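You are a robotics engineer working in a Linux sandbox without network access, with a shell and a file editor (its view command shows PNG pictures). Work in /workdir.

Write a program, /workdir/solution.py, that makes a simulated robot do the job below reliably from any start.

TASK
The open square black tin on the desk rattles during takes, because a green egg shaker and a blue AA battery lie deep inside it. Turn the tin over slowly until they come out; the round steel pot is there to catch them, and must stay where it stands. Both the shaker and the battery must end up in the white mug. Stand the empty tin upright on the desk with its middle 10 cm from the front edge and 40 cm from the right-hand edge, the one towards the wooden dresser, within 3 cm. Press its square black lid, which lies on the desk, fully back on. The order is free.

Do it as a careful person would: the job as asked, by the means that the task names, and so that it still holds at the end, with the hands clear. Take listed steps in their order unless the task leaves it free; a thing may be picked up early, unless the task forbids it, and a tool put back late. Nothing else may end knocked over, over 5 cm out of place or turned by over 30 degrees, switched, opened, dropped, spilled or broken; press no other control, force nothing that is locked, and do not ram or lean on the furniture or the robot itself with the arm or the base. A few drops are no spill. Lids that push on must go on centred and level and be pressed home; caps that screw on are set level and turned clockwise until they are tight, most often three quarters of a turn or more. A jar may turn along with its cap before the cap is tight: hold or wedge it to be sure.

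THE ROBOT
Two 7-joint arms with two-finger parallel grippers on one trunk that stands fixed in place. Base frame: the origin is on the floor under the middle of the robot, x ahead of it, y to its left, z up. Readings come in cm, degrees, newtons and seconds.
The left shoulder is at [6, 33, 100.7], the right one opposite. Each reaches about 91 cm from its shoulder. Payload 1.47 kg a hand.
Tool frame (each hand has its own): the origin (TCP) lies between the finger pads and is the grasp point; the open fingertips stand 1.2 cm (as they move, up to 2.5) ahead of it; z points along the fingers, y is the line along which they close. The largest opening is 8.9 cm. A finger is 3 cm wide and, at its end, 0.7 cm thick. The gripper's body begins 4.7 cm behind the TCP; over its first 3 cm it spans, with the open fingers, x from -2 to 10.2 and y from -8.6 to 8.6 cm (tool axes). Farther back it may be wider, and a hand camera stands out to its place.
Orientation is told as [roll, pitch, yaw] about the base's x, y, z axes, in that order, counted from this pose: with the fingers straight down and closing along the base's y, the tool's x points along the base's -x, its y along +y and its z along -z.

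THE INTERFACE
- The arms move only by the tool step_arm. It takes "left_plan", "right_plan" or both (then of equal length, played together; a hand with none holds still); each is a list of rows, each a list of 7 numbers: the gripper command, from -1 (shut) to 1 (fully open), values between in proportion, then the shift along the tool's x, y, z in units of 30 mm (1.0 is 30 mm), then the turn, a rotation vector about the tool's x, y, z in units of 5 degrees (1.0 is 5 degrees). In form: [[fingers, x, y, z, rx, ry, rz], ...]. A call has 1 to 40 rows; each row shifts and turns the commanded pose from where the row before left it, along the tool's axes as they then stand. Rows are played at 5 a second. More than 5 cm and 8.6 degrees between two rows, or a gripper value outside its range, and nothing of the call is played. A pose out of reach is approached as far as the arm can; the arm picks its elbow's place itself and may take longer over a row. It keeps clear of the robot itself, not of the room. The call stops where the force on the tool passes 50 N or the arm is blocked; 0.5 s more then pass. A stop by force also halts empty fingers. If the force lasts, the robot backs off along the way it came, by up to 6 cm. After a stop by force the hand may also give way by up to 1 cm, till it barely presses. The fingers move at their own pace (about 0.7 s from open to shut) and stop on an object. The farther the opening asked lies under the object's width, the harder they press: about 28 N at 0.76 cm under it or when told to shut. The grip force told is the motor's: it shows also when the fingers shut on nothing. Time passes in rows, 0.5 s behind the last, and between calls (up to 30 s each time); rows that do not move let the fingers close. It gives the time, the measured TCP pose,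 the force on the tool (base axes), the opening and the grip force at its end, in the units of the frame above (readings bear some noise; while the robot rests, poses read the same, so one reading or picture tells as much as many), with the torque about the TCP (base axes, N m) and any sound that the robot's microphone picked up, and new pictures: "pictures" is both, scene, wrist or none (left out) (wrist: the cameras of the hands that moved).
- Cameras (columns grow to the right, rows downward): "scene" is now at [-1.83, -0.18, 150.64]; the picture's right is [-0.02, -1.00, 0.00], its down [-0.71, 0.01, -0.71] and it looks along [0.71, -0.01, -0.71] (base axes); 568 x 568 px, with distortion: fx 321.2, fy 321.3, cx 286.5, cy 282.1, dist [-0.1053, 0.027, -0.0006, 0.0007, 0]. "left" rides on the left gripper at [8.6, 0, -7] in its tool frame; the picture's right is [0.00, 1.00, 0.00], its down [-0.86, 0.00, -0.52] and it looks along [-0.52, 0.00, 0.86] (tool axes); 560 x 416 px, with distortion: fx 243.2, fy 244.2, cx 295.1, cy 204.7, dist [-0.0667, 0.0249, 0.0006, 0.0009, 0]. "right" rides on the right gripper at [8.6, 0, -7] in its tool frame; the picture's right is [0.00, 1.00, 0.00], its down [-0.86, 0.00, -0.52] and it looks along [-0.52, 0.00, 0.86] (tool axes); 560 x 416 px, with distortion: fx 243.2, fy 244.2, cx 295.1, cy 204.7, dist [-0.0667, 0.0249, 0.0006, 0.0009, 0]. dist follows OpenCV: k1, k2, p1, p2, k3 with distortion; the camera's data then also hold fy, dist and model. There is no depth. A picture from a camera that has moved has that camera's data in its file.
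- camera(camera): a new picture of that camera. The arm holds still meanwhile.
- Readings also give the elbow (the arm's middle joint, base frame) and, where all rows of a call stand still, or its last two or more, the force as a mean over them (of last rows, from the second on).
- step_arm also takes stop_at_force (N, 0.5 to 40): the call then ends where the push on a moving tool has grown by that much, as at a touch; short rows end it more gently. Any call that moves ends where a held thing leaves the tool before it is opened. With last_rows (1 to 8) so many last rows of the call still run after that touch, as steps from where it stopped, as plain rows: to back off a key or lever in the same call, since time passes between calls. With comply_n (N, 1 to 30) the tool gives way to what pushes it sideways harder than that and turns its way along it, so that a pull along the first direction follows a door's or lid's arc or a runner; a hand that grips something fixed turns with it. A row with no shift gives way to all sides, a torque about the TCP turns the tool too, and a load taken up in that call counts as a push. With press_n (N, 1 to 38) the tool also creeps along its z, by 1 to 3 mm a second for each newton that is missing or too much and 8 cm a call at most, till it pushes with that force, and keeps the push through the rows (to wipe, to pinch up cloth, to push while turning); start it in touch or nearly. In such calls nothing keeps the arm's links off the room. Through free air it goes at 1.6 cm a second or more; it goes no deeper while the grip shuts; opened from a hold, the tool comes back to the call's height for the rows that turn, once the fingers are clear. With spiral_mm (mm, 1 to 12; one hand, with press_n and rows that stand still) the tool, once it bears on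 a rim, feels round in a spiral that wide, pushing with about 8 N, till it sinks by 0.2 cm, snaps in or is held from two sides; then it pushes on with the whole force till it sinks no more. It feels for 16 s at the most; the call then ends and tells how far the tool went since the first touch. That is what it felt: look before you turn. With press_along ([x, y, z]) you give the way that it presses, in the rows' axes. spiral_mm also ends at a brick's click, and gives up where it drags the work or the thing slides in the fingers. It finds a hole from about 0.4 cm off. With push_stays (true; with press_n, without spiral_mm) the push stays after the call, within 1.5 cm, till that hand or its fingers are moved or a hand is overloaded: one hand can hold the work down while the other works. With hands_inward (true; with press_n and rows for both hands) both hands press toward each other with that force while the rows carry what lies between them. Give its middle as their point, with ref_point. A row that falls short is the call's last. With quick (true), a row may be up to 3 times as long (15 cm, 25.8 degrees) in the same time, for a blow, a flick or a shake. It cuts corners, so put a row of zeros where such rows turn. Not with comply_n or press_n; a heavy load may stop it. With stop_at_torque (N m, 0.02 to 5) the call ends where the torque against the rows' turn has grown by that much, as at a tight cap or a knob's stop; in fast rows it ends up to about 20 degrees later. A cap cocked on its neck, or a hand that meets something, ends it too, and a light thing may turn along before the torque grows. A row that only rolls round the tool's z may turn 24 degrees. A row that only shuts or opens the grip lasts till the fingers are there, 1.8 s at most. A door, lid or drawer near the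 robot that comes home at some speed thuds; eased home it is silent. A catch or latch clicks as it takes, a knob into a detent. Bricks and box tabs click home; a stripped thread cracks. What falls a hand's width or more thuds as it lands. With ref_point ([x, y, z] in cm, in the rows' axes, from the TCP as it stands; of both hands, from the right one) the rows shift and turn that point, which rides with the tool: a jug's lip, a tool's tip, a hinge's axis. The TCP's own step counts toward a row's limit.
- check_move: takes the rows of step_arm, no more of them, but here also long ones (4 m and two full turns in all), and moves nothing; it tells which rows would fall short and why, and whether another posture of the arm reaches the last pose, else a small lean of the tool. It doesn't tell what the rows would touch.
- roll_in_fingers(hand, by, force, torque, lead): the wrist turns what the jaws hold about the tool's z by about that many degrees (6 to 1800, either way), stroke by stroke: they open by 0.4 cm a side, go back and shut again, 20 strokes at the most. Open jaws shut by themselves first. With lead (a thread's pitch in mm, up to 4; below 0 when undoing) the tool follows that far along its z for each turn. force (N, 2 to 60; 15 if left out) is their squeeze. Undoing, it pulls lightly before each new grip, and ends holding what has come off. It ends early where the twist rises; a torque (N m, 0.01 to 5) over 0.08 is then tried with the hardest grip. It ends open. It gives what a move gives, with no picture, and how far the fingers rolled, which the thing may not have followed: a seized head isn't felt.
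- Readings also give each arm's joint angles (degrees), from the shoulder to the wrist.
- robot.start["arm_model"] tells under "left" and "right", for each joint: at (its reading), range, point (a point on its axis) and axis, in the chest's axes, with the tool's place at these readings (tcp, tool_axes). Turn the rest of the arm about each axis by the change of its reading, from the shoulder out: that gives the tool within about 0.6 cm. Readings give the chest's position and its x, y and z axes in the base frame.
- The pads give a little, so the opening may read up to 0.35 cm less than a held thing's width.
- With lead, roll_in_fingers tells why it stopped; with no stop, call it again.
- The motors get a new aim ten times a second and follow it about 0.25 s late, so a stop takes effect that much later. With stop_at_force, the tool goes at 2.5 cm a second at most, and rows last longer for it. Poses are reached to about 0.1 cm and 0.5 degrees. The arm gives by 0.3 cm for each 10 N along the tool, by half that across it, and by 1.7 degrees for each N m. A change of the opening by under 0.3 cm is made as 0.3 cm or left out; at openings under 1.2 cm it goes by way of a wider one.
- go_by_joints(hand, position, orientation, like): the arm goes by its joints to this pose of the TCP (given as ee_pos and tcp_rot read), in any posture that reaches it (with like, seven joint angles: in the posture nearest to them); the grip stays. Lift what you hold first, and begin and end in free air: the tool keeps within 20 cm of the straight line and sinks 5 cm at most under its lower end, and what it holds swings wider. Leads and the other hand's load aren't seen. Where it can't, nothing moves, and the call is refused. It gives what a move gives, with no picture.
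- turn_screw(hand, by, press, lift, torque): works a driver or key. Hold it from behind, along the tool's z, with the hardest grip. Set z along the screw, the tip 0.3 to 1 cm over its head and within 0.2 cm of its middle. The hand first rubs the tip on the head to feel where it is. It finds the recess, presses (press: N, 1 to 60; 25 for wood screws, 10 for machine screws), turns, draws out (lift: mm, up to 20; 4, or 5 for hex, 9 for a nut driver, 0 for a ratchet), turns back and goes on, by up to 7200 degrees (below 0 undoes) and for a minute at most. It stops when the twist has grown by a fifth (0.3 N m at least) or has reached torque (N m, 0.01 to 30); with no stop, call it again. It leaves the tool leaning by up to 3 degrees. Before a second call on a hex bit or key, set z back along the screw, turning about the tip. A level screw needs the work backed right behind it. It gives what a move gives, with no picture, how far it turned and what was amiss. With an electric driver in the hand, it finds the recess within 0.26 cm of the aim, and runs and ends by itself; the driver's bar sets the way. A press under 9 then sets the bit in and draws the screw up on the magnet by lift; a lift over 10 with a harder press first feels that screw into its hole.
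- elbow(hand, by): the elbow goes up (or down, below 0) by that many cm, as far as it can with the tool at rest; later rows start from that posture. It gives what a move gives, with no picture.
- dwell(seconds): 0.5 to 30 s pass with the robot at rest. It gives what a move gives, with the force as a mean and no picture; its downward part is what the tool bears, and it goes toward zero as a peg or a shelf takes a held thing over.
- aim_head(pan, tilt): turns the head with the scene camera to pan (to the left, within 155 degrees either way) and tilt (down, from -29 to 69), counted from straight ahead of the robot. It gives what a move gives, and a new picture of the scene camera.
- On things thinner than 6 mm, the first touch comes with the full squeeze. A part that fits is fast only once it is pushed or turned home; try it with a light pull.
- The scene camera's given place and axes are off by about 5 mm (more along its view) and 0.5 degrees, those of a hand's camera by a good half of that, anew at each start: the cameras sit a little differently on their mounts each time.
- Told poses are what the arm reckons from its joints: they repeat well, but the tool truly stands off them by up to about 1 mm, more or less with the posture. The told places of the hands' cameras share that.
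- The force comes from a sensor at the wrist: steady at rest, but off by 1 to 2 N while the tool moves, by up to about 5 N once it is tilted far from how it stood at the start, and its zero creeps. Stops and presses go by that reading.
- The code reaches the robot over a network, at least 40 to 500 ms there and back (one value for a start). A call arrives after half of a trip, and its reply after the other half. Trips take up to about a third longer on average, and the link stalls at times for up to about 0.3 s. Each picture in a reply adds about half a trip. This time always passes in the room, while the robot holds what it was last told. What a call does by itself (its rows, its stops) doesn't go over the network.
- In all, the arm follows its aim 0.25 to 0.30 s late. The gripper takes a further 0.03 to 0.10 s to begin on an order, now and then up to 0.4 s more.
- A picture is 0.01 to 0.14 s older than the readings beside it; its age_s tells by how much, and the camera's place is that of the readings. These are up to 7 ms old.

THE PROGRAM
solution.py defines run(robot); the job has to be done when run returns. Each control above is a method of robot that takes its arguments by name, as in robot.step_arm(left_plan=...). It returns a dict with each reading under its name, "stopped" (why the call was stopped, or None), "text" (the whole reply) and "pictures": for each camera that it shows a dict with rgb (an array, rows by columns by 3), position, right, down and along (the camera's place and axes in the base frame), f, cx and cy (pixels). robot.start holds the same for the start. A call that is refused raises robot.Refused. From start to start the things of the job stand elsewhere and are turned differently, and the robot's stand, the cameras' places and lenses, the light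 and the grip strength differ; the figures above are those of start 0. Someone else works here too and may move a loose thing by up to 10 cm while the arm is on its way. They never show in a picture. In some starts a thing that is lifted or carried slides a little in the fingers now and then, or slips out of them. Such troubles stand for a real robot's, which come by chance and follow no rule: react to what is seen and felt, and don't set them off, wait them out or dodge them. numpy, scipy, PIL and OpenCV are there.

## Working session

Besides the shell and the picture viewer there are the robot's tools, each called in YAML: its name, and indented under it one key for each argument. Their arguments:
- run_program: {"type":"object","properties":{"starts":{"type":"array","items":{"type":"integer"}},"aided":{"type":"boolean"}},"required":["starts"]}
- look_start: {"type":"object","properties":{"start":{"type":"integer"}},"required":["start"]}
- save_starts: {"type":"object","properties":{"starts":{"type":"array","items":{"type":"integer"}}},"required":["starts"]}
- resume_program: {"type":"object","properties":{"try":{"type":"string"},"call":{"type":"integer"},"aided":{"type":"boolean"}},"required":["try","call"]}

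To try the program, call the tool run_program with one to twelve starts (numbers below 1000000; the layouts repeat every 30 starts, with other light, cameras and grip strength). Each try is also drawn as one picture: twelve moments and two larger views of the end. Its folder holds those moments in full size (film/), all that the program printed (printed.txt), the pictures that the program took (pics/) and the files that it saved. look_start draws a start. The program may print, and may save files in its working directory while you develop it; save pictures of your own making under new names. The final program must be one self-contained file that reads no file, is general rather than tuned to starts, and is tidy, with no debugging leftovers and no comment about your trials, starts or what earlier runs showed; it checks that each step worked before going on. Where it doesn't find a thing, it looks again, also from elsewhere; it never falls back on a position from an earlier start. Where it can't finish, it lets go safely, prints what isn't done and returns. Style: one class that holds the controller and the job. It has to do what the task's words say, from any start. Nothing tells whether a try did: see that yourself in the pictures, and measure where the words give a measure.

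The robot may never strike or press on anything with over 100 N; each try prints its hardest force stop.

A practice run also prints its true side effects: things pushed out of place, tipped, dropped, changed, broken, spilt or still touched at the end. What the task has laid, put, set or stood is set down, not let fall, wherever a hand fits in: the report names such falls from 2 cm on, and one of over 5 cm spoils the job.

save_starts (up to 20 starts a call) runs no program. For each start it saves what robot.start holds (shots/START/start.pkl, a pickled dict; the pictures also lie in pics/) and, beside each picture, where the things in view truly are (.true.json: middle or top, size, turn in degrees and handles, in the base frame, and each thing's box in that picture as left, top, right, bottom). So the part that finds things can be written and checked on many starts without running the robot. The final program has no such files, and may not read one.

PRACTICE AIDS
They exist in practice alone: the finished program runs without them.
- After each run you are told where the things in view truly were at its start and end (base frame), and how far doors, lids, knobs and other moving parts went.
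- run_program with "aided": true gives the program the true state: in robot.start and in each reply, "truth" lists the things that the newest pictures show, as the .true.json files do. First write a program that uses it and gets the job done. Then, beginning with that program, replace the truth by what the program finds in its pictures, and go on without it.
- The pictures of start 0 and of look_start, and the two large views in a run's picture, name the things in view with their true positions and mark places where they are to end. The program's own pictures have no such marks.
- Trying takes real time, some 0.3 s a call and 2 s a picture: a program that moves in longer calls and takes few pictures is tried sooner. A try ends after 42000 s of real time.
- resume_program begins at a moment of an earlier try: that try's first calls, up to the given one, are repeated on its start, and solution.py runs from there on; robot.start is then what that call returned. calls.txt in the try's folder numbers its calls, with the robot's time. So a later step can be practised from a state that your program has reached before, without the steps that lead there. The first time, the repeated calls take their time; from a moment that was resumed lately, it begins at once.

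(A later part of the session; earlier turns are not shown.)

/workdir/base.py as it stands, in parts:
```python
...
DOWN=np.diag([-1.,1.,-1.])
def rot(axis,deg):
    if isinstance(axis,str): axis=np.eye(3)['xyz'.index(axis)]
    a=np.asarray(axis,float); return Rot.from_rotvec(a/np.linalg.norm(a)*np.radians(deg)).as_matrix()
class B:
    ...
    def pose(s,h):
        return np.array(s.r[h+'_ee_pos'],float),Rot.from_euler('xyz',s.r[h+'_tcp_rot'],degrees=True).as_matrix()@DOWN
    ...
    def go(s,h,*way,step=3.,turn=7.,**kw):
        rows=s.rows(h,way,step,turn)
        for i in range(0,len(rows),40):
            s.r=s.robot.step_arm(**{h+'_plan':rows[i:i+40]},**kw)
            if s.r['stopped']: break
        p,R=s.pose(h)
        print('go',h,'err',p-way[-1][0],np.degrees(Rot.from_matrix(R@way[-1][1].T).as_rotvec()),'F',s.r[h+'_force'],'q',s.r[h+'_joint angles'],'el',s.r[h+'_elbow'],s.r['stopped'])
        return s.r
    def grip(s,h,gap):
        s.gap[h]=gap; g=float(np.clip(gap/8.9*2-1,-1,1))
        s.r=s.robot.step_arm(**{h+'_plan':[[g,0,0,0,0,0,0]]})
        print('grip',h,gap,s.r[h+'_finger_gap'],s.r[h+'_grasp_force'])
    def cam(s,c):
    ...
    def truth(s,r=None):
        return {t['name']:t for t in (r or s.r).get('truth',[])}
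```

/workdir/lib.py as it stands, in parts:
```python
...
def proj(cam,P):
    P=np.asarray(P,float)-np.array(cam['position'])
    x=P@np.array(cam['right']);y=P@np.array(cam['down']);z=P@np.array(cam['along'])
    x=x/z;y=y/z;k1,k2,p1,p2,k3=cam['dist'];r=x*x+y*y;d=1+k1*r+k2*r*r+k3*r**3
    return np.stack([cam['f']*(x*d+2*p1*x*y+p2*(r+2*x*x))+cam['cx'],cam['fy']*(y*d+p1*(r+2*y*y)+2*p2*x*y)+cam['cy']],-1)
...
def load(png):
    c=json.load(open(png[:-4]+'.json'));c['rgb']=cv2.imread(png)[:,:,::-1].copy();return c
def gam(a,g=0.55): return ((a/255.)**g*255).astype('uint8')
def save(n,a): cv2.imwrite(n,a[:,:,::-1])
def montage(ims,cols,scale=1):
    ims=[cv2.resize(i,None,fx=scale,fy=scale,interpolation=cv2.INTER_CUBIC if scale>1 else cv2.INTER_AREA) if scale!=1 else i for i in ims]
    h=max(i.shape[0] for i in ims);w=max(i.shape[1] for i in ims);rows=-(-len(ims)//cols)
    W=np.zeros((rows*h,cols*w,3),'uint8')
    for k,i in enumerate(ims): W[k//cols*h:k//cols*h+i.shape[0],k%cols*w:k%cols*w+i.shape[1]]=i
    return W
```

View /workdir/tmp/a.png

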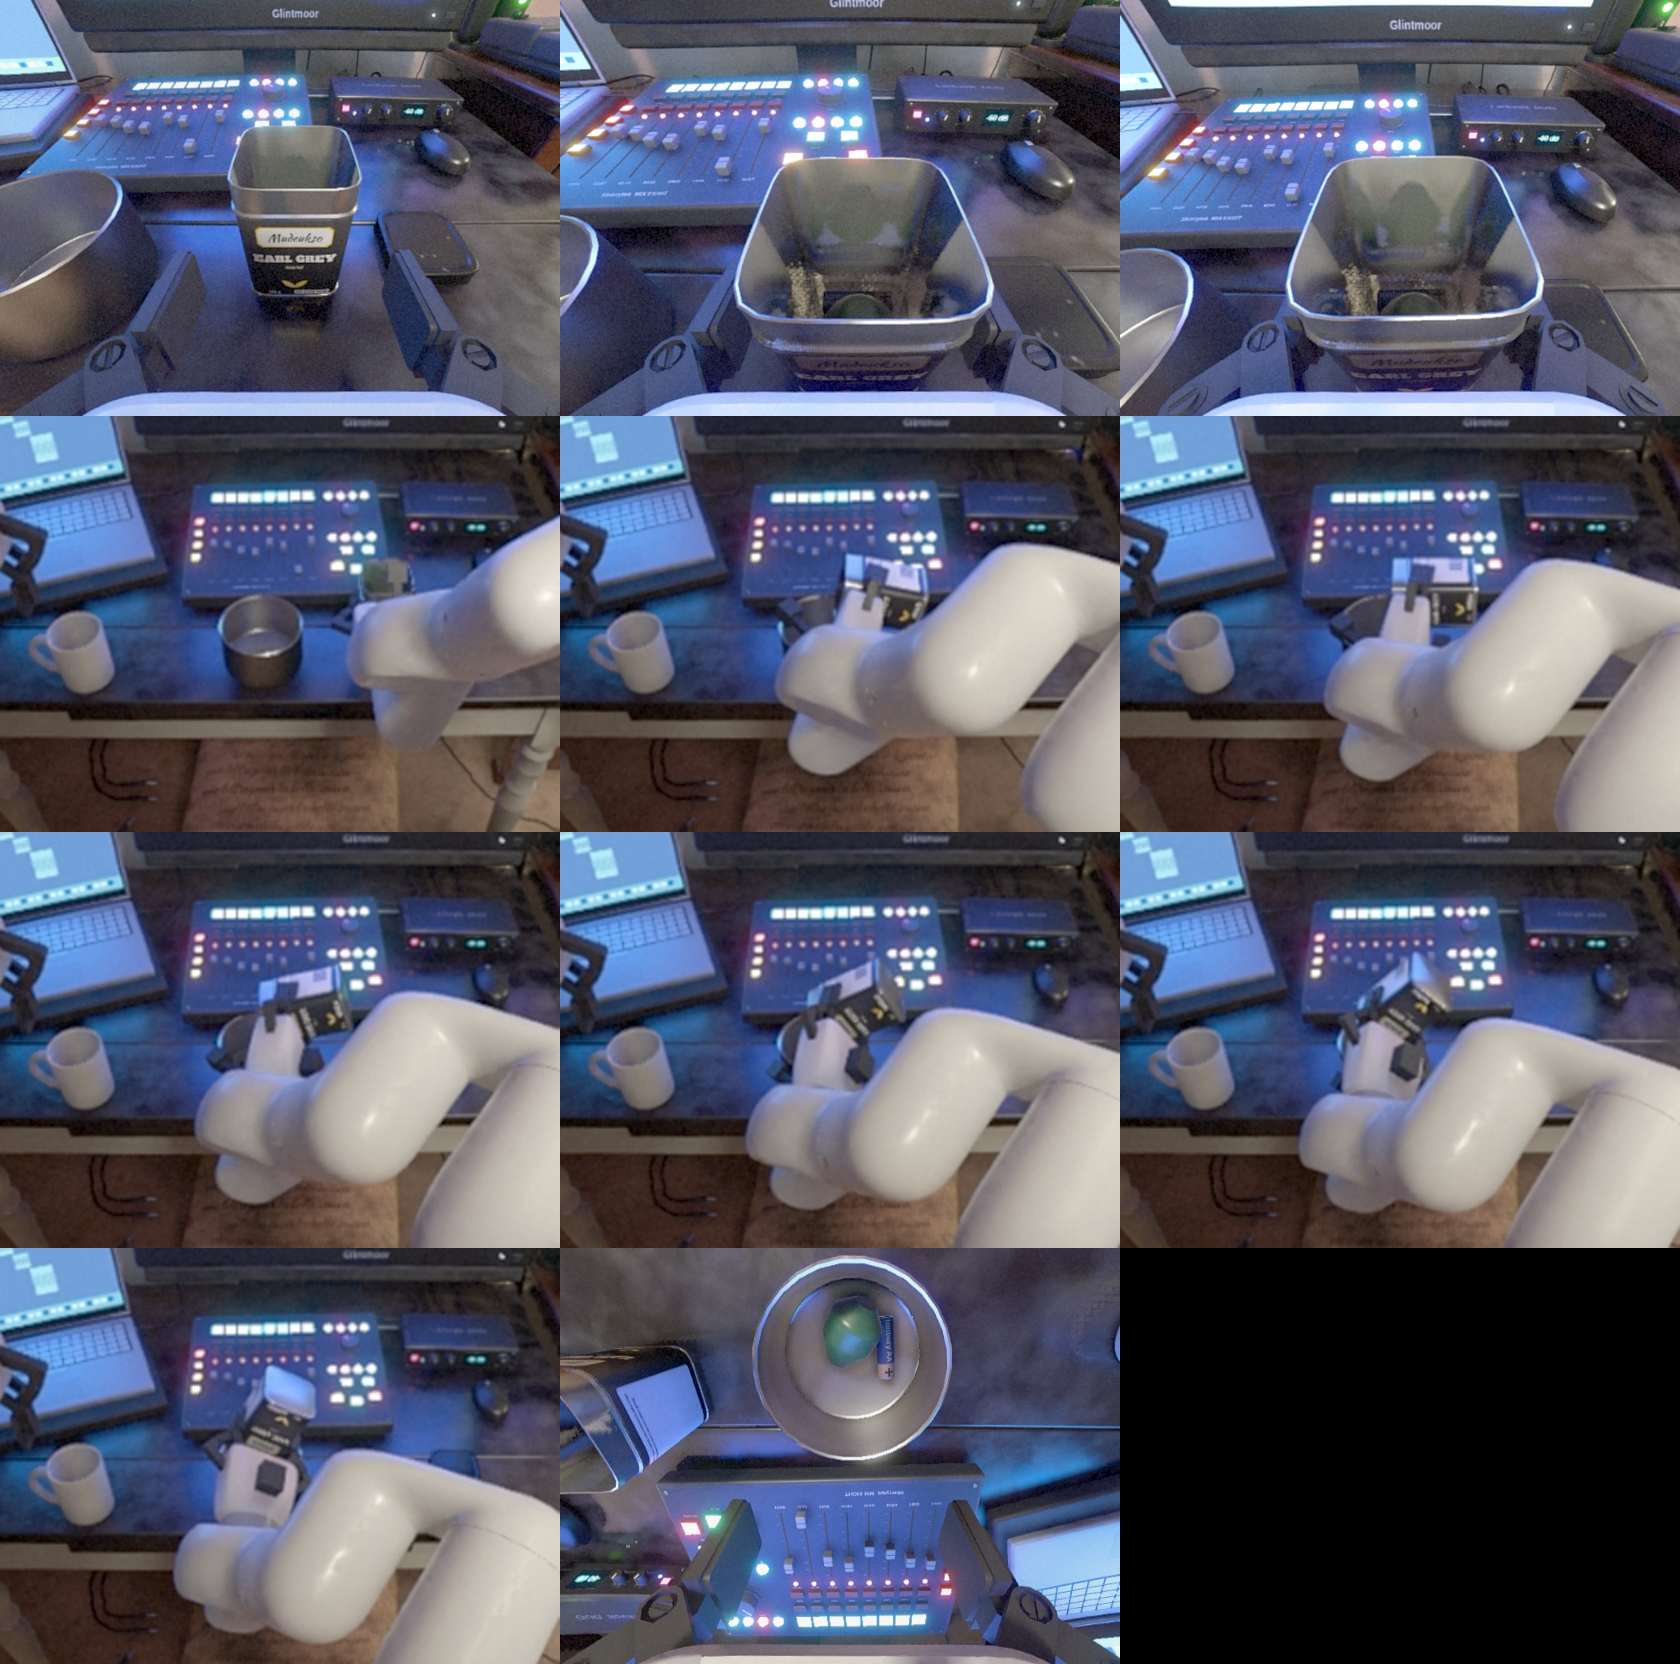

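```bash
cd /workdir; cat > e1.py <<'EOF'
def run(robot):
    b=B(robot)
    T=b.truth(); pot=np.array(T['cleaning tank']['centre']); mug=np.array(T['mug']['centre'])
    R=rot('z',20)@DOWN
    b.go('left',([pot[0],pot[1],95],R))
    def probe(name,g,off,R,z0,z1):
        b.grip('left',g)
        r=robot.camera(camera='left'); c=np.array(b.truth(r)[name]['centre'])
        Z=rot('z',20)
        p=c+Z@np.array([off[0],off[1],0])
        tip=2.5*R[:,2]
        b.go('left',(np.array([p[0],p[1],z0])-tip,R))
        b.go('left',(np.array([p[0],p[1],z1])-tip,R),step=0.2,stop_at_force=1.5)
        pp,RR=b.pose('left'); F=b.r['left_force'];Tq=b.r['left_wrist_torque']
        b.go('left',(np.array([p[0],p[1],z0+5])-tip,R))
        r=robot.camera(camera='left'); c2=np.array(b.truth(r)[name]['centre'])
        print('PROBE',name,g,off,'tcp',pp,'tip z',round(pp[2]+tip[2],2),F,Tq,'moved',c2-c)
    for g in (0,1.5,2.1,2.7,3.3,4.3,5.3):
        probe('cleaning tank',g,(0,0),R,81,75)
    for g,off in ((2.1,(0,1)),(2.1,(0,2)),(2.1,(1,0)),(2.1,(2,0)),(2.1,(3,0)),(0,(0,1)),(0,(0,2))):
        probe('cleaning tank',g,off,R,82,75)
    b.go('left',([pot[0],pot[1],95],R),([mug[0],mug[1],95],R))
    for g in (0,1.4,2.2,3.5,4.0,4.3,4.8):
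        probe('mug',g,(0,0),R,86.5,77)
EOF
cat base.py e1.py > solution.py; sed -i "s/        print('go',h/        if 0: print('go',h/; s/        print('grip'/        if 0: print('grip'/" solution.py
```

```text
(no output)
```

run_program:
  starts: [0]
  aided: true

```text
start 0: the program ran to its end; ended at 196 s after 128 calls; force stops 0; side effects: none; picture: runs/006_start0/film.png
truly, at the start (base frame, cm): tea tin middle [67.0, -12.0, 81.6], turned -90.0 degrees; cleaning tank middle [64.5, 6.4, 79.8], turned -73.0 degrees; desk top top [64.5, 8.5, 76.0], turned -90.0 degrees; mug middle [61.2, 34.9, 80.7], turned 92.0 degrees; acoustic guitar a string tuning peg middle [41.9, -39.9, 108.4], turned to 0.0 degrees (shut -720.0, open 720.0); acoustic guitar d string tuning peg middle [42.9, -40.3, 112.4], turned to 0.0 degrees (shut -720.0, open 720.0); acoustic guitar low e tuning peg middle [41.0, -39.4, 104.5], turned to 0.0 degrees (shut -720.0, open 720.0); acoustic guitar b string tuning peg middle [37.5, -50.3, 108.4], turned to -0.0 degrees (shut -720.0, open 720.0); acoustic guitar g string tuning peg middle [38.5, -50.8, 112.3], turned to -0.0 degrees (shut -720.0, open 720.0); acoustic guitar high e tuning peg middle [36.6, -49.9, 104.4], turned to -0.0 degrees (shut -720.0, open 720.0)
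truly, at the end (base frame, cm): tea tin middle [67.0, -12.0, 81.6], turned -90.0 degrees; cleaning tank middle [64.6, 6.3, 79.8], turned -72.0 degrees; desk top top [64.5, 8.5, 76.0], turned -90.0 degrees; mug middle [61.2, 34.9, 80.7], turned 92.0 degrees; acoustic guitar a string tuning peg middle [41.9, -39.9, 108.4], turned to 0.0 degrees (shut -720.0, open 720.0); acoustic guitar d string tuning peg middle [42.9, -40.3, 112.4], turned to 0.0 degrees (shut -720.0, open 720.0); acoustic guitar low e tuning peg middle [41.0, -39.4, 104.5], turned to 0.0 degrees (shut -720.0, open 720.0); acoustic guitar b string tuning peg middle [37.5, -50.3, 108.4], turned to -0.0 degrees (shut -720.0, open 720.0); acoustic guitar g string tuning peg middle [38.5, -50.8, 112.3], turned to -0.0 degrees (shut -720.0, open 720.0); acoustic guitar high e tuning peg middle [36.6, -49.9, 104.4], turned to -0.0 degrees (shut -720.0, open 720.0); fader controller new button middle [84.0, 18.7, 80.2], slid to -0.0 (shut 0.0, open 0.2); fader controller loop button middle [86.9, 18.8, 80.5], slid to -0.0 (shut 0.0, open 0.2); laptop space bar middle [89.0, 48.6, 79.9], slid to -0.0 (shut 0.0, open 0.2); vocal fader middle [87.0, 15.9, 80.9], slid to 7.0 (shut 0.0, open 10.0); laptop cooling pad middle [89.6, 46.8, 77.2], turned -69.0 degrees; laptop middle [90.8, 47.2, 79.1], turned -69.0 degrees
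truly, parts that move: acoustic guitar a string tuning peg turns from -720 (shut) to 720 (open) degrees: 0 at the start, 0 to 0 on the way, 0 at the end; acoustic guitar d string tuning peg turns from -720 (shut) to 720 (open) degrees: 0 at the start, 0 to 0 on the way, 0 at the end; acoustic guitar low e tuning peg turns from -720 (shut) to 720 (open) degrees: 0 at the start, 0 to 0 on the way, 0 at the end; acoustic guitar b string tuning peg turns from -720 (shut) to 720 (open) degrees: -0 at the start, -0 to -0 on the way, -0 at the end; acoustic guitar g string tuning peg turns from -720 (shut) to 720 (open) degrees: -0 at the start, -0 to -0 on the way, -0 at the end; acoustic guitar high e tuning peg turns from -720 (shut) to 720 (open) degrees: -0 at the start, -0 to -0 on the way, -0 at the end; click fader slides from 0 (shut) to 100 (open) mm: -0 at the start, -0 to -0 on the way, -0 at the end; bass fader slides from 0 (shut) to 100 (open) mm: 45 at the start, 45 to 45 on the way, 45 at the end
PROBE cleaning tank 0 (0, 0) tcp [64.44  6.41 78.81] tip z 76.31 [0.0, 0.0, 0.1] [0.0, 0.0, 0.01] moved [0. 0. 0.]
PROBE cleaning tank 1.5 (0, 0) tcp [64.52  6.36 79.71] tip z 77.21 [-0.4, 0.0, 0.9] [-0.02, -0.05, 0.0] moved [ 0.  -0.1  0. ]
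PROBE cleaning tank 2.1 (0, 0) tcp [64.48  6.3  79.77] tip z 77.27 [-0.5, 0.1, 0.5] [0.02, -0.03, -0.01] moved [0. 0. 0.]
PROBE cleaning tank 2.7 (0, 0) tcp [64.41  6.22 79.78] tip z 77.28 [-0.1, 0.1, -0.1] [-0.02, -0.01, 0.01] moved [0. 0. 0.]
PROBE cleaning tank 3.3 (0, 0) tcp [64.49  6.31 79.78] tip z 77.28 [-0.5, 0.0, 0.2] [-0.01, -0.07, 0.0] moved [0. 0. 0.]
PROBE cleaning tank 4.3 (0, 0) tcp [64.52  6.29 79.87] tip z 77.37 [0.3, -0.4, 0.4] [0.06, 0.0, -0.01] moved [0.1 0.  0. ]
PROBE cleaning tank 5.3 (0, 0) tcp [64.59  6.25 80.11] tip z 77.61 [-1.0, 0.1, 0.9] [-0.05, -0.09, -0.02] moved [-0.1  0.   0. ]
PROBE cleaning tank 2.1 (0, 1) tcp [64.12  7.2  80.13] tip z 77.63 [0.1, -0.2, 0.3] [0.02, 0.01, 0.02] moved [0. 0. 0.]
PROBE cleaning tank 2.1 (0, 2) tcp [63.84  8.18 80.75] tip z 78.25 [-0.1, -0.1, -0.4] [-0.01, -0.03, 0.0] moved [0. 0. 0.]
PROBE cleaning tank 2.1 (1, 0) tcp [65.36  6.57 79.78] tip z 77.28 [-0.2, 0.2, -0.3] [-0.02, -0.04, 0.01] moved [0. 0. 0.]
PROBE cleaning tank 2.1 (2, 0) tcp [66.41  7.   79.92] tip z 77.42 [-0.7, 0.1, 0.4] [0.0, -0.07, 0.02] moved [0.1 0.  0. ]
PROBE cleaning tank 2.1 (3, 0) tcp [67.47  7.3  80.29] tip z 77.79 [-0.3, 0.2, -0.2] [-0.01, -0.03, 0.0] moved [0. 0. 0.]
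PROBE cleaning tank 0 (0, 1) tcp [64.33  7.19 80.02] tip z 77.52 [-0.4, 0.1, 0.2] [-0.01, -0.05, 0.01] moved [0. 0. 0.]
PROBE cleaning tank 0 (0, 2) tcp [63.96  8.21 80.26] tip z 77.76 [-0.2, 0.1, 0.1] [-0.01, -0.03, 0.01] moved [0. 0. 0.]
PROBE mug 0 (0, 0) tcp [61.23 34.93 83.86] tip z 81.36 [-0.6, 0.2, -0.2] [-0.03, -0.09, 0.01] moved [0. 0. 0.]
PROBE mug 1.4 (0, 0) tcp [61.2  34.88 87.99] tip z 85.49 [-0.9, 0.1, 0.6] [-0.02, -0.06, 0.01] moved [0. 0. 0.]
PROBE mug 2.2 (0, 0) tcp [61.22 34.85 87.99] tip z 85.49 [-0.6, 0.3, 0.1] [-0.05, -0.06, 0.01] moved [0. 0. 0.]
PROBE mug 3.5 (0, 0) tcp [61.13 34.87 87.93] tip z 85.43 [-0.6, 0.2, 0.0] [-0.01, -0.06, 0.01] moved [0. 0. 0.]
PROBE mug 4.0 (0, 0) tcp [61.17 34.95 87.88] tip z 85.38 [-0.2, 0.4, 0.2] [-0.02, -0.1, 0.0] moved [0. 0. 0.]
PROBE mug 4.3 (0, 0) tcp [61.26 34.98 87.75] tip z 85.25 [-0.8, 0.9, -0.4] [-0.02, -0.06, 0.01] moved [0. 0. 0.]
PROBE mug 4.8 (0, 0) tcp [61.25 34.88 86.88] tip z 84.38 [-0.6, 0.2, 0.0] [-0.01, -0.05, 0.01] moved [0. 0. 0.]
```

```bash
cd /workdir; cat > tmp/g.py <<'EOF'
import sys; sys.path.insert(0,'/workdir')
from lib import *
import glob
fs=sorted(glob.glob('runs/004_start2/pics/*_right.png'))[1:]
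print(load(fs[0])['position'])
ims=[]
for k in (0,2,3,4,5,6):
    c=load(fs[k])
    p=np.array([41.89-0.35,-6.06-0.1,100.08])
    S=50
    a,z=np.meshgrid(np.arange(-2*S,9*S)/S,np.arange(-9*S,3*S)/S)
    P=p+np.stack([a,-z,0*a+ (0.5)],-1)
    uv=proj(c,P).astype('float32')
    im=gam(cv2.remap(c['rgb'],uv[...,0],uv[...,1],cv2.INTER_CUBIC),0.5).copy()
    im=np.clip((im.astype(float)-60)*2,0,255).astype('uint8')
    for i in range(-2,9):
        for j in range(-9,3):
            cv2.circle(im,((i+2)*S,(j+9)*S),3 if (i%5==0 and j%5==0) else 2,(255,255,0) if i*j else (255,0,0),-1)
    ims.append(im)
save('tmp/a.png',montage(ims,3))
EOF
python3 tmp/g.py
```

```text
[40.89, -5.52, 128.25]
```

View /workdir/tmp/a.png

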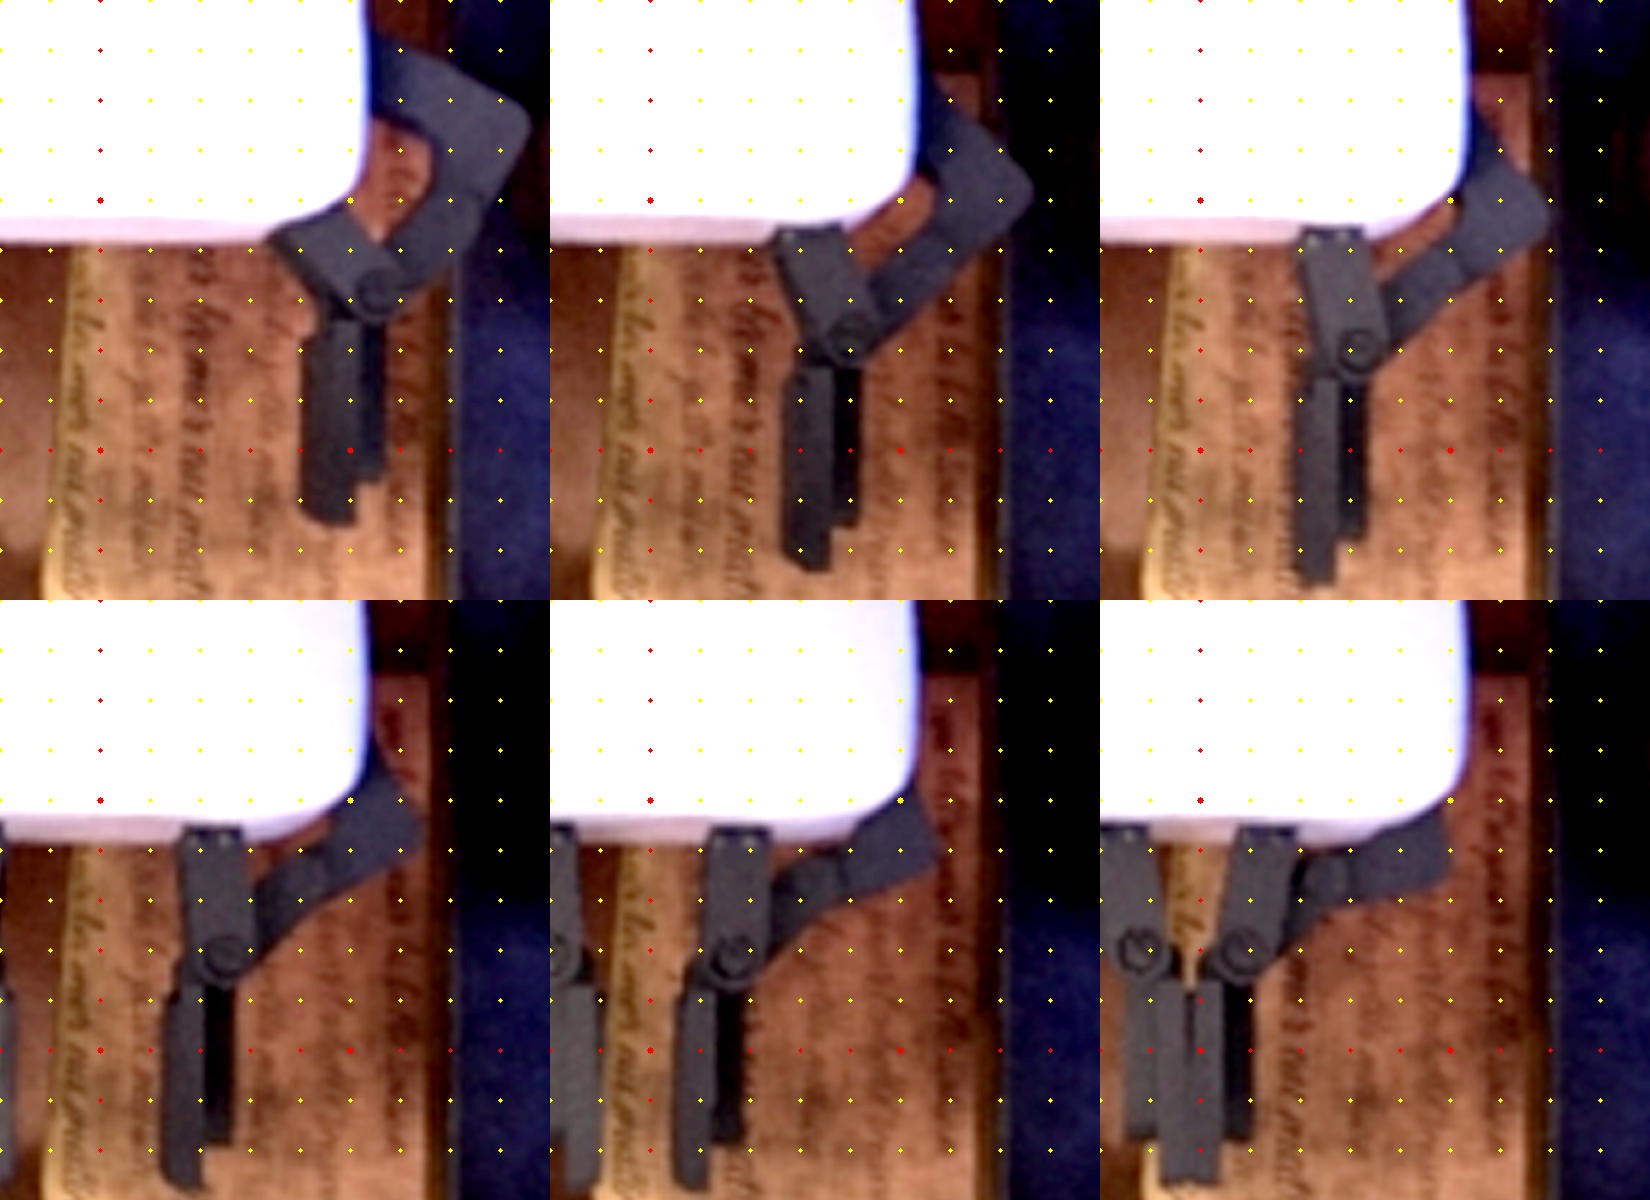

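```bash
cd /workdir; cat > tmp/g.py <<'EOF'
import sys; sys.path.insert(0,'/workdir')
from lib import *
def top(c,ctr,z,half=8,S=40):
    a,b=np.meshgrid(np.arange(-half*S,half*S)/S,np.arange(-half*S,half*S)/S)
    P=np.stack([ctr[0]-b,ctr[1]-a,0*a+z],-1)
    uv=proj(c,P).astype('float32')
    im=gam(cv2.remap(c['rgb'],uv[...,0],uv[...,1],cv2.INTER_CUBIC),0.7).copy()
    for i in range(-half,half):
        for j in range(-half,half):
            cv2.circle(im,((i+half)*S,(j+half)*S),1,(255,255,0) if i*j else (255,0,0),-1)
    return im
if __name__=='__main__':
  c=load('runs/005_start0/pics/039_left.png'); m=load('runs/003_start0/pics/021_left.png'); t=load('runs/003_start0/pics/005_right.png'); l=load('runs/003_start0/pics/012_right.png')
  save('tmp/a.png',montage([top(c,(64.5,6.5),76.35,7),top(c,(64.5,6.5),83.6,7),top(m,(61.3,33.05),85.5,7),top(m,(61.3,33.05),76.7,7),top(t,(67,-12),87.3,7),top(l,(68,-24),77.8,7)],3))
EOF
python3 tmp/g.py
```

```text
(no output)
```

View /workdir/tmp/a.png

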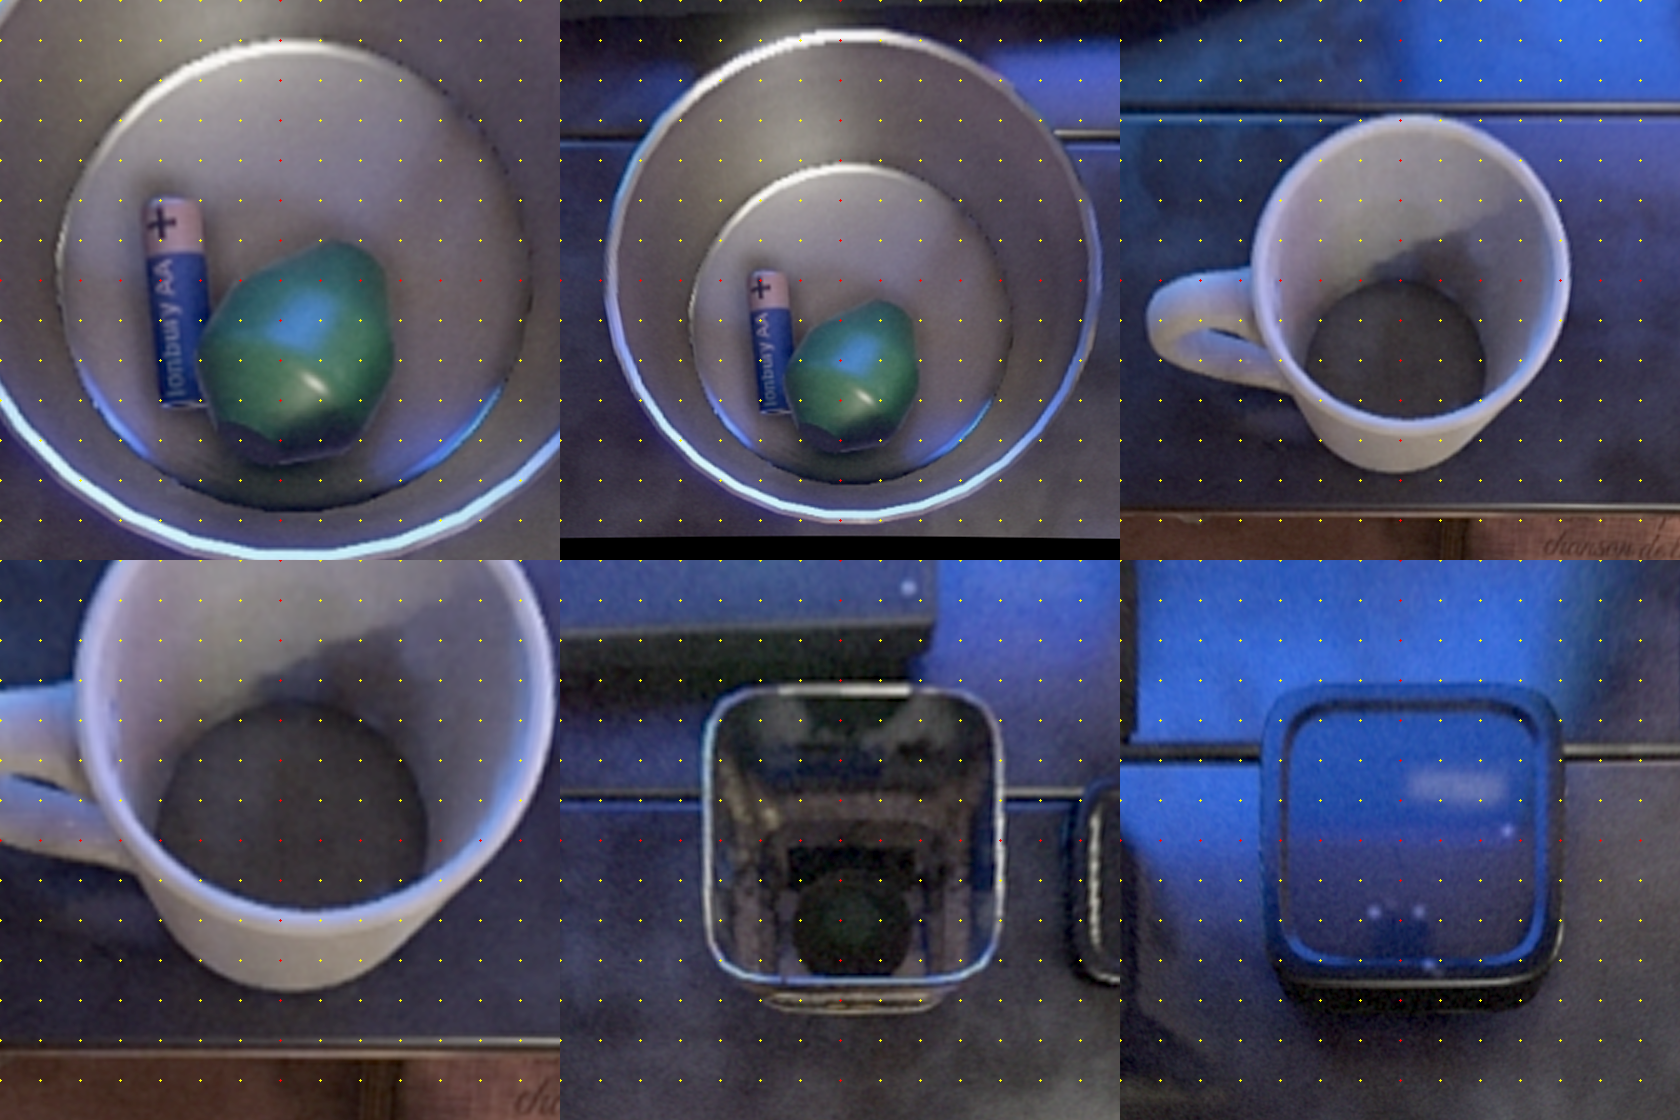

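```bash
cd /workdir; cat > plan.py <<'EOF'
GAPS=[0,1.4,3,4.3,6,7.4,8.9]
def tip_z(g): return float(np.interp(g,GAPS,[2.46,2.5,2.5,2.38,2.15,1.8,1.25]))
def hand_points(g):
    u=g/2; t=tip_z(g); j=t-4.55
    I=lambda v: np.interp(g,GAPS,v)
    kink=(I([3.1,4.0,4.7,5.35,6.1,6.9,7.7]),I([-3.05,-3.0,-3.15,-3.4,-3.7,-4.15,-4.75]))
    low=(I([5.0,5.6,6.3,6.95,7.5,8.1,8.6]),I([-3.45,-3.7,-3.95,-4.35,-4.85,-5.5,-6.3]))
    out=(I([5.2,5.88,6.6,7.15,7.75,8.2,8.65]),I([-3.85,-4.15,-4.55,-4.9,-5.4,-6.0,-6.7]))
    top=(I([5.0,5.35,5.45,5.5,5.5,5.5,5.5]),I([-5.0,-5.3,-6.0,-6.8,-7.4,-8.0,-8.4]))
    lines=[([(u,t-3.9),(u,t),(u+.7,t),(u+.7,t-3.9)],1.5),([(u+1.35,t-.9),(u+1.35,j+.6)],1.1),([(u+1.5,j+.55),(u+1.85,j)],1.5),([(u+1.7,j+.4),kink,low,out,top],0.65)]
    P=[]
    for pts,w in lines:
        for a,b in zip(pts,pts[1:]):
            n=int(np.hypot(a[0]-b[0],a[1]-b[1])/0.25)+2
            for y,z in np.linspace(a,b,n):
                P+=[(sx*w,sy*y,z) for sx in(-1,1) for sy in(-1,1)]
    a=np.linspace(0,2*np.pi,32,endpoint=False); c,s=np.sign(np.cos(a))*abs(np.cos(a))**.5,np.sign(np.sin(a))*abs(np.sin(a))**.5
    for z in np.arange(-4.5,-15,-.5):
        hx=np.interp(-z,[4.5,5.2,13],[1.8,2.3,3.2]); hy=np.interp(-z,[4.5,5,5.6,10,14],[4.2,4.9,5.25,5.1,4.6])
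        P+=list(zip(hx*c,hy*s,z+0*a))
    P+=[(x,y,z) for x,z in((6.6,-7),(9,-4.7),(10.2,-7),(5,-9)) for y in(-1.6,1.6)]
    P+=[(x,y,z) for x in(-5.5,-3.3) for y in(-1.7,1.7) for z in(-7.5,-11.8)]
    return np.array(P)
def pot_clear(P,pot):
    r=np.hypot(P[...,0]-pot[0],P[...,1]-pot[1]); z=P[...,2]
    a=5.9-r; h=z-83.6
    wall=np.where((a>0)&(h>0),np.hypot(a,h),np.maximum(a,h))
    return wall.min(-1),(z-76.35).min(-1)
def plan_grasp(c,yaw,gap,pot,bite_max,slides=(0,),margin=0.05):
    H=hand_points(gap); t=tip_z(gap); best=None
    Z=rot('z',yaw)
    for roll in range(-30,31,3):
      for pitch in range(-20,21,5):
        R=Z@rot('x',roll)@rot('y',pitch)@DOWN; Q=H@R.T
        for sl in slides:
          bites=np.arange(bite_max,-1.5,-0.1)
          ps=c+Z[:,0]*sl+np.outer(bites-t,R[:,2])
          w,f=pot_clear(ps[:,None]+Q,pot)
          ok=np.nonzero((w>=margin)&(f>=0))[0]
          if len(ok):
            k=ok[0]; s=bites[k]+0.5*min(w[k],0.4)-0.003*abs(roll)-0.004*abs(pitch)-0.05*abs(sl)
            if best is None or s>best[0]: best=(s,ps[k],R,roll,pitch,sl,round(bites[k],2),round(w[k],2),round(f[k],2))
    return best
EOF
cat > tmp/p.py <<'EOF'
exec(open('base.py').read()); exec(open('plan.py').read())
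for g,off,meas in ((1.5,(0,0),79.71),(2.1,(0,0),79.77),(3.3,(0,0),79.78),(4.3,(0,0),79.87),(5.3,(0,0),80.11),(2.1,(0,1),80.13),(2.1,(0,2),80.75),(2.1,(2,0),79.92),(2.1,(3,0),80.29),(0,(0,1),80.02),(0,(0,2),80.26),(0,(0,0),78.81)):
    zs=np.arange(83,77,-0.02); P=hand_points(g)@DOWN.T
    w,f=pot_clear(P+np.c_[0*zs+off[0],0*zs+off[1],zs][:,None],(0,0))
    print(g,off,meas,round(zs[np.argmax((w<0)|(f<0))],2))
for gap in (1.9,2.3):
  for ax in (0,1.5):
    for d in np.arange(0,4.7,0.5):
        r=plan_grasp(np.array([ax,d,77.07]),0,gap,(0,0),0.5,(-1,0,1))
        print('cell',gap,ax,d,r and r[3:])
for d in (0,1,2,2.5,3,3.5):
    r=plan_grasp(np.array([0,d,78.35]),0,5.2,(0,0),1.0); print('egg y',d,r and r[3:])
    r=plan_grasp(np.array([d,0,78.35]),0,5.2,(0,0),1.0); print('egg x',d,r and r[3:])
    r=plan_grasp(np.array([d,0,78.35]),0,6.2,(0,0),1.0); print('egg x long',d,r and r[3:])
EOF
time python3 tmp/p.py
```

```text
1.5 (0, 0) 79.71 79.42
2.1 (0, 0) 79.77 79.78
3.3 (0, 0) 79.78 79.76
4.3 (0, 0) 79.87 79.84
5.3 (0, 0) 80.11 79.88
2.1 (0, 1) 80.13 80.24
2.1 (0, 2) 80.75 80.84
2.1 (2, 0) 79.92 80.06
2.1 (3, 0) 80.29 80.34
0 (0, 1) 80.02 80.14
0 (0, 2) 80.26 80.34
0 (0, 0) 78.81 78.88
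cell 1.9 0 0.0 (0, 0, 0, np.float64(-0.3), np.float64(0.07), np.float64(1.02))
cell 1.9 0 0.5 (3, 0, 0, np.float64(-0.3), np.float64(0.06), np.float64(0.93))
cell 1.9 0 1.0 (6, 0, 0, np.float64(0.1), np.float64(0.09), np.float64(0.45))
cell 1.9 0 1.5 (9, 0, 0, np.float64(0.2), np.float64(0.12), np.float64(0.26))
cell 1.9 0 2.0 (12, 5, 0, np.float64(0.2), np.float64(0.05), np.float64(0.05))
cell 1.9 0 2.5 (15, 5, 0, np.float64(0.1), np.float64(0.19), np.float64(0.07))
cell 1.9 0 3.0 (21, 5, 0, np.float64(0.0), np.float64(0.33), np.float64(0.01))
cell 1.9 0 3.5 (21, 5, 0, np.float64(0.0), np.float64(0.29), np.float64(0.01))
cell 1.9 0 4.0 (24, 5, 0, np.float64(-0.2), np.float64(0.08), np.float64(0.11))
cell 1.9 0 4.5 (30, 5, 0, np.float64(-0.8), np.float64(0.07), np.float64(0.47))
cell 1.9 1.5 0.0 (0, -5, 0, np.float64(-0.3), np.float64(0.06), np.float64(0.89))
cell 1.9 1.5 0.5 (3, -5, -1, np.float64(-0.4), np.float64(0.07), np.float64(0.9))
cell 1.9 1.5 1.0 (3, -5, 0, np.float64(-0.4), np.float64(0.06), np.float64(0.9))
cell 1.9 1.5 1.5 (9, 0, -1, np.float64(0.1), np.float64(0.13), np.float64(0.36))
cell 1.9 1.5 2.0 (12, 0, 0, np.float64(0.1), np.float64(0.07), np.float64(0.28))
cell 1.9 1.5 2.5 (15, 5, -1, np.float64(0.1), np.float64(0.14), np.float64(0.07))
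cell 1.9 1.5 3.0 (21, 5, -1, np.float64(0.0), np.float64(0.3), np.float64(0.01))
cell 1.9 1.5 3.5 (21, 5, -1, np.float64(0.0), np.float64(0.2), np.float64(0.01))
cell 1.9 1.5 4.0 (27, 5, -1, np.float64(-0.3), np.float64(0.1), np.float64(0.12))
cell 1.9 1.5 4.5 (27, 0, -1, np.float64(-1.2), np.float64(0.08), np.float64(1.04))
cell 2.3 0 0.0 (0, 0, 0, np.float64(-0.3), np.float64(0.07), np.float64(1.02))
cell 2.3 0 0.5 (0, 0, 0, np.float64(-0.6), np.float64(0.13), np.float64(1.32))
cell 2.3 0 1.0 (3, 0, 0, np.float64(-0.4), np.float64(0.1), np.float64(1.02))
cell 2.3 0 1.5 (9, 0, 0, np.float64(0.2), np.float64(0.1), np.float64(0.23))
cell 2.3 0 2.0 (12, 5, 0, np.float64(0.2), np.float64(0.06), np.float64(0.01))
cell 2.3 0 2.5 (15, 5, 0, np.float64(0.1), np.float64(0.16), np.float64(0.02))
cell 2.3 0 3.0 (18, 5, 0, np.float64(0.0), np.float64(0.26), np.float64(0.02))
cell 2.3 0 3.5 (21, 5, 0, np.float64(-0.1), np.float64(0.26), np.float64(0.03))
cell 2.3 0 4.0 (27, 5, 0, np.float64(-0.4), np.float64(0.09), np.float64(0.12))
cell 2.3 0 4.5 (30, 5, 0, np.float64(-1.2), np.float64(0.09), np.float64(0.72))
cell 2.3 1.5 0.0 (0, -5, 0, np.float64(-0.4), np.float64(0.1), np.float64(0.99))
cell 2.3 1.5 0.5 (0, 0, -1, np.float64(-0.6), np.float64(0.1), np.float64(1.32))
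cell 2.3 1.5 1.0 (3, 0, -1, np.float64(-0.4), np.float64(0.1), np.float64(1.02))
cell 2.3 1.5 1.5 (6, 0, -1, np.float64(-0.3), np.float64(0.13), np.float64(0.82))
cell 2.3 1.5 2.0 (12, 0, -1, np.float64(0.1), np.float64(0.08), np.float64(0.24))
cell 2.3 1.5 2.5 (15, 5, -1, np.float64(0.1), np.float64(0.12), np.float64(0.02))
cell 2.3 1.5 3.0 (18, 5, -1, np.float64(0.0), np.float64(0.2), np.float64(0.02))
cell 2.3 1.5 3.5 (21, 5, -1, np.float64(-0.1), np.float64(0.14), np.float64(0.03))
cell 2.3 1.5 4.0 (27, 5, -1, np.float64(-0.7), np.float64(0.09), np.float64(0.38))
cell 2.3 1.5 4.5 (30, 0, -1, np.float64(-1.4), np.float64(0.12), np.float64(1.01))
egg y 0 (0, 0, 0, np.float64(0.6), np.float64(0.1), np.float64(1.4))
egg x 0 (0, 0, 0, np.float64(0.6), np.float64(0.1), np.float64(1.4))
egg x long 0 (0, 0, 0, np.float64(0.1), np.float64(0.12), np.float64(1.9))
egg y 1 (6, 0, 0, np.float64(0.2), np.float64(0.07), np.float64(1.46))
egg x 1 (0, -5, 0, np.float64(0.5), np.float64(0.11), np.float64(1.37))
egg x long 1 (0, -5, 0, np.float64(0.0), np.float64(0.09), np.float64(1.87))
egg y 2 (9, 0, 0, np.float64(-0.2), np.float64(0.07), np.float64(1.68))
egg x 2 (0, -5, 0, np.float64(0.2), np.float64(0.06), np.float64(1.67))
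egg x long 2 (0, -10, 0, np.float64(-0.2), np.float64(0.08), np.float64(1.94))
egg y 2.5 (15, 0, 0, np.float64(-1.4), np.float64(0.08), np.float64(2.5))
egg x 2.5 (0, -5, 0, np.float64(-0.1), np.float64(0.13), np.float64(1.97))
egg x long 2.5 (0, -10, 0, np.float64(-0.4), np.float64(0.05), np.float64(2.13))
egg y 3 None
egg x 3 (0, -10, 0, np.float64(-0.1), np.float64(0.11), np.float64(1.84))
egg x long 3 (0, -10, 0, np.float64(-1.0), np.float64(0.05), np.float64(2.72))
egg y 3.5 None
egg x 3.5 (0, -10, 0, np.float64(-1.0), np.float64(0.07), np.float64(2.72))
egg x long 3.5 None
real	0m17.432s
user	0m17.190s
sys	0m0.143s
```

```bash
cd /workdir; cat > e1.py <<'EOF'
def show(b,cam):
    r=b.robot.camera(camera=cam); T=b.truth(r)
    for n in ('egg shaker','aa cell','cleaning tank','mug'):
        if n in T: print('   ',n,T[n]['centre'],T[n]['yaw'],T[n]['tilt'])
    return T
def run(robot):
    b=B(robot)
    T=show(b,'left'); pot=np.array(T['cleaning tank']['centre']); mug=np.array([61.3,33.05,85.5])
    egg=np.array(T['egg shaker']['centre'])
    b.go('left',([pot[0],pot[1],94],rot('z',80)@DOWN),([pot[0],pot[1],94],rot('z',155)@DOWN))
    r=plan_grasp(egg,155,5.2,pot,1.0,(-1,-.5,0,.5,1)); print(r[3:]); p,R=r[1:3]
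    b.grip('left',5.2)
    b.go('left',(p+[0,0,8],R),(p+[0,0,3],R))
    b.go('left',(p-[0,0,.1],R),step=0.3,stop_at_force=3); show(b,'left')
    b.grip('left',0)
    b.go('left',(p+[0,0,11],R),step=1); show(b,'left')
    R=rot('z',155)@DOWN
    b.go('left',([mug[0],mug[1],92],R)); T=show(b,'left')
    b.go('left',([mug[0],mug[1],82],R),step=0.3,stop_at_force=2); show(b,'left')
    b.grip('left',4.9); show(b,'left')
    b.go('left',([mug[0],mug[1],94],R),([pot[0],pot[1],94],R)); T=show(b,'left')
    cell=np.array(T['aa cell']['centre']); yaw=(T['aa cell']['yaw']-90)%180+90
    r=plan_grasp(cell,yaw,2.1,pot,0.5,(-1,0,1)); print(r[3:]); p,R=r[1:3]
    b.grip('left',2.1)
    b.go('left',(p+[0,0,10],R),(p+[0,0,3],R))
    b.go('left',(p-[0,0,.1],R),step=0.3,stop_at_force=3); show(b,'left')
    b.grip('left',0)
    b.go('left',(p+[0,0,11],R),step=1); show(b,'left')
    R=rot('z',155)@DOWN
    b.go('left',([mug[0],mug[1],92],R)); T=show(b,'left')
    b.go('left',([mug[0],mug[1],82],R),step=0.3,stop_at_force=2); show(b,'left')
    b.grip('left',2.0); show(b,'left')
    b.go('left',([mug[0],mug[1],94],R),([mug[0]-7,mug[1],94],rot('z',180)@DOWN)); show(b,'left')
EOF
cat base.py plan.py e1.py > solution.py
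```

```text
(no output)
```

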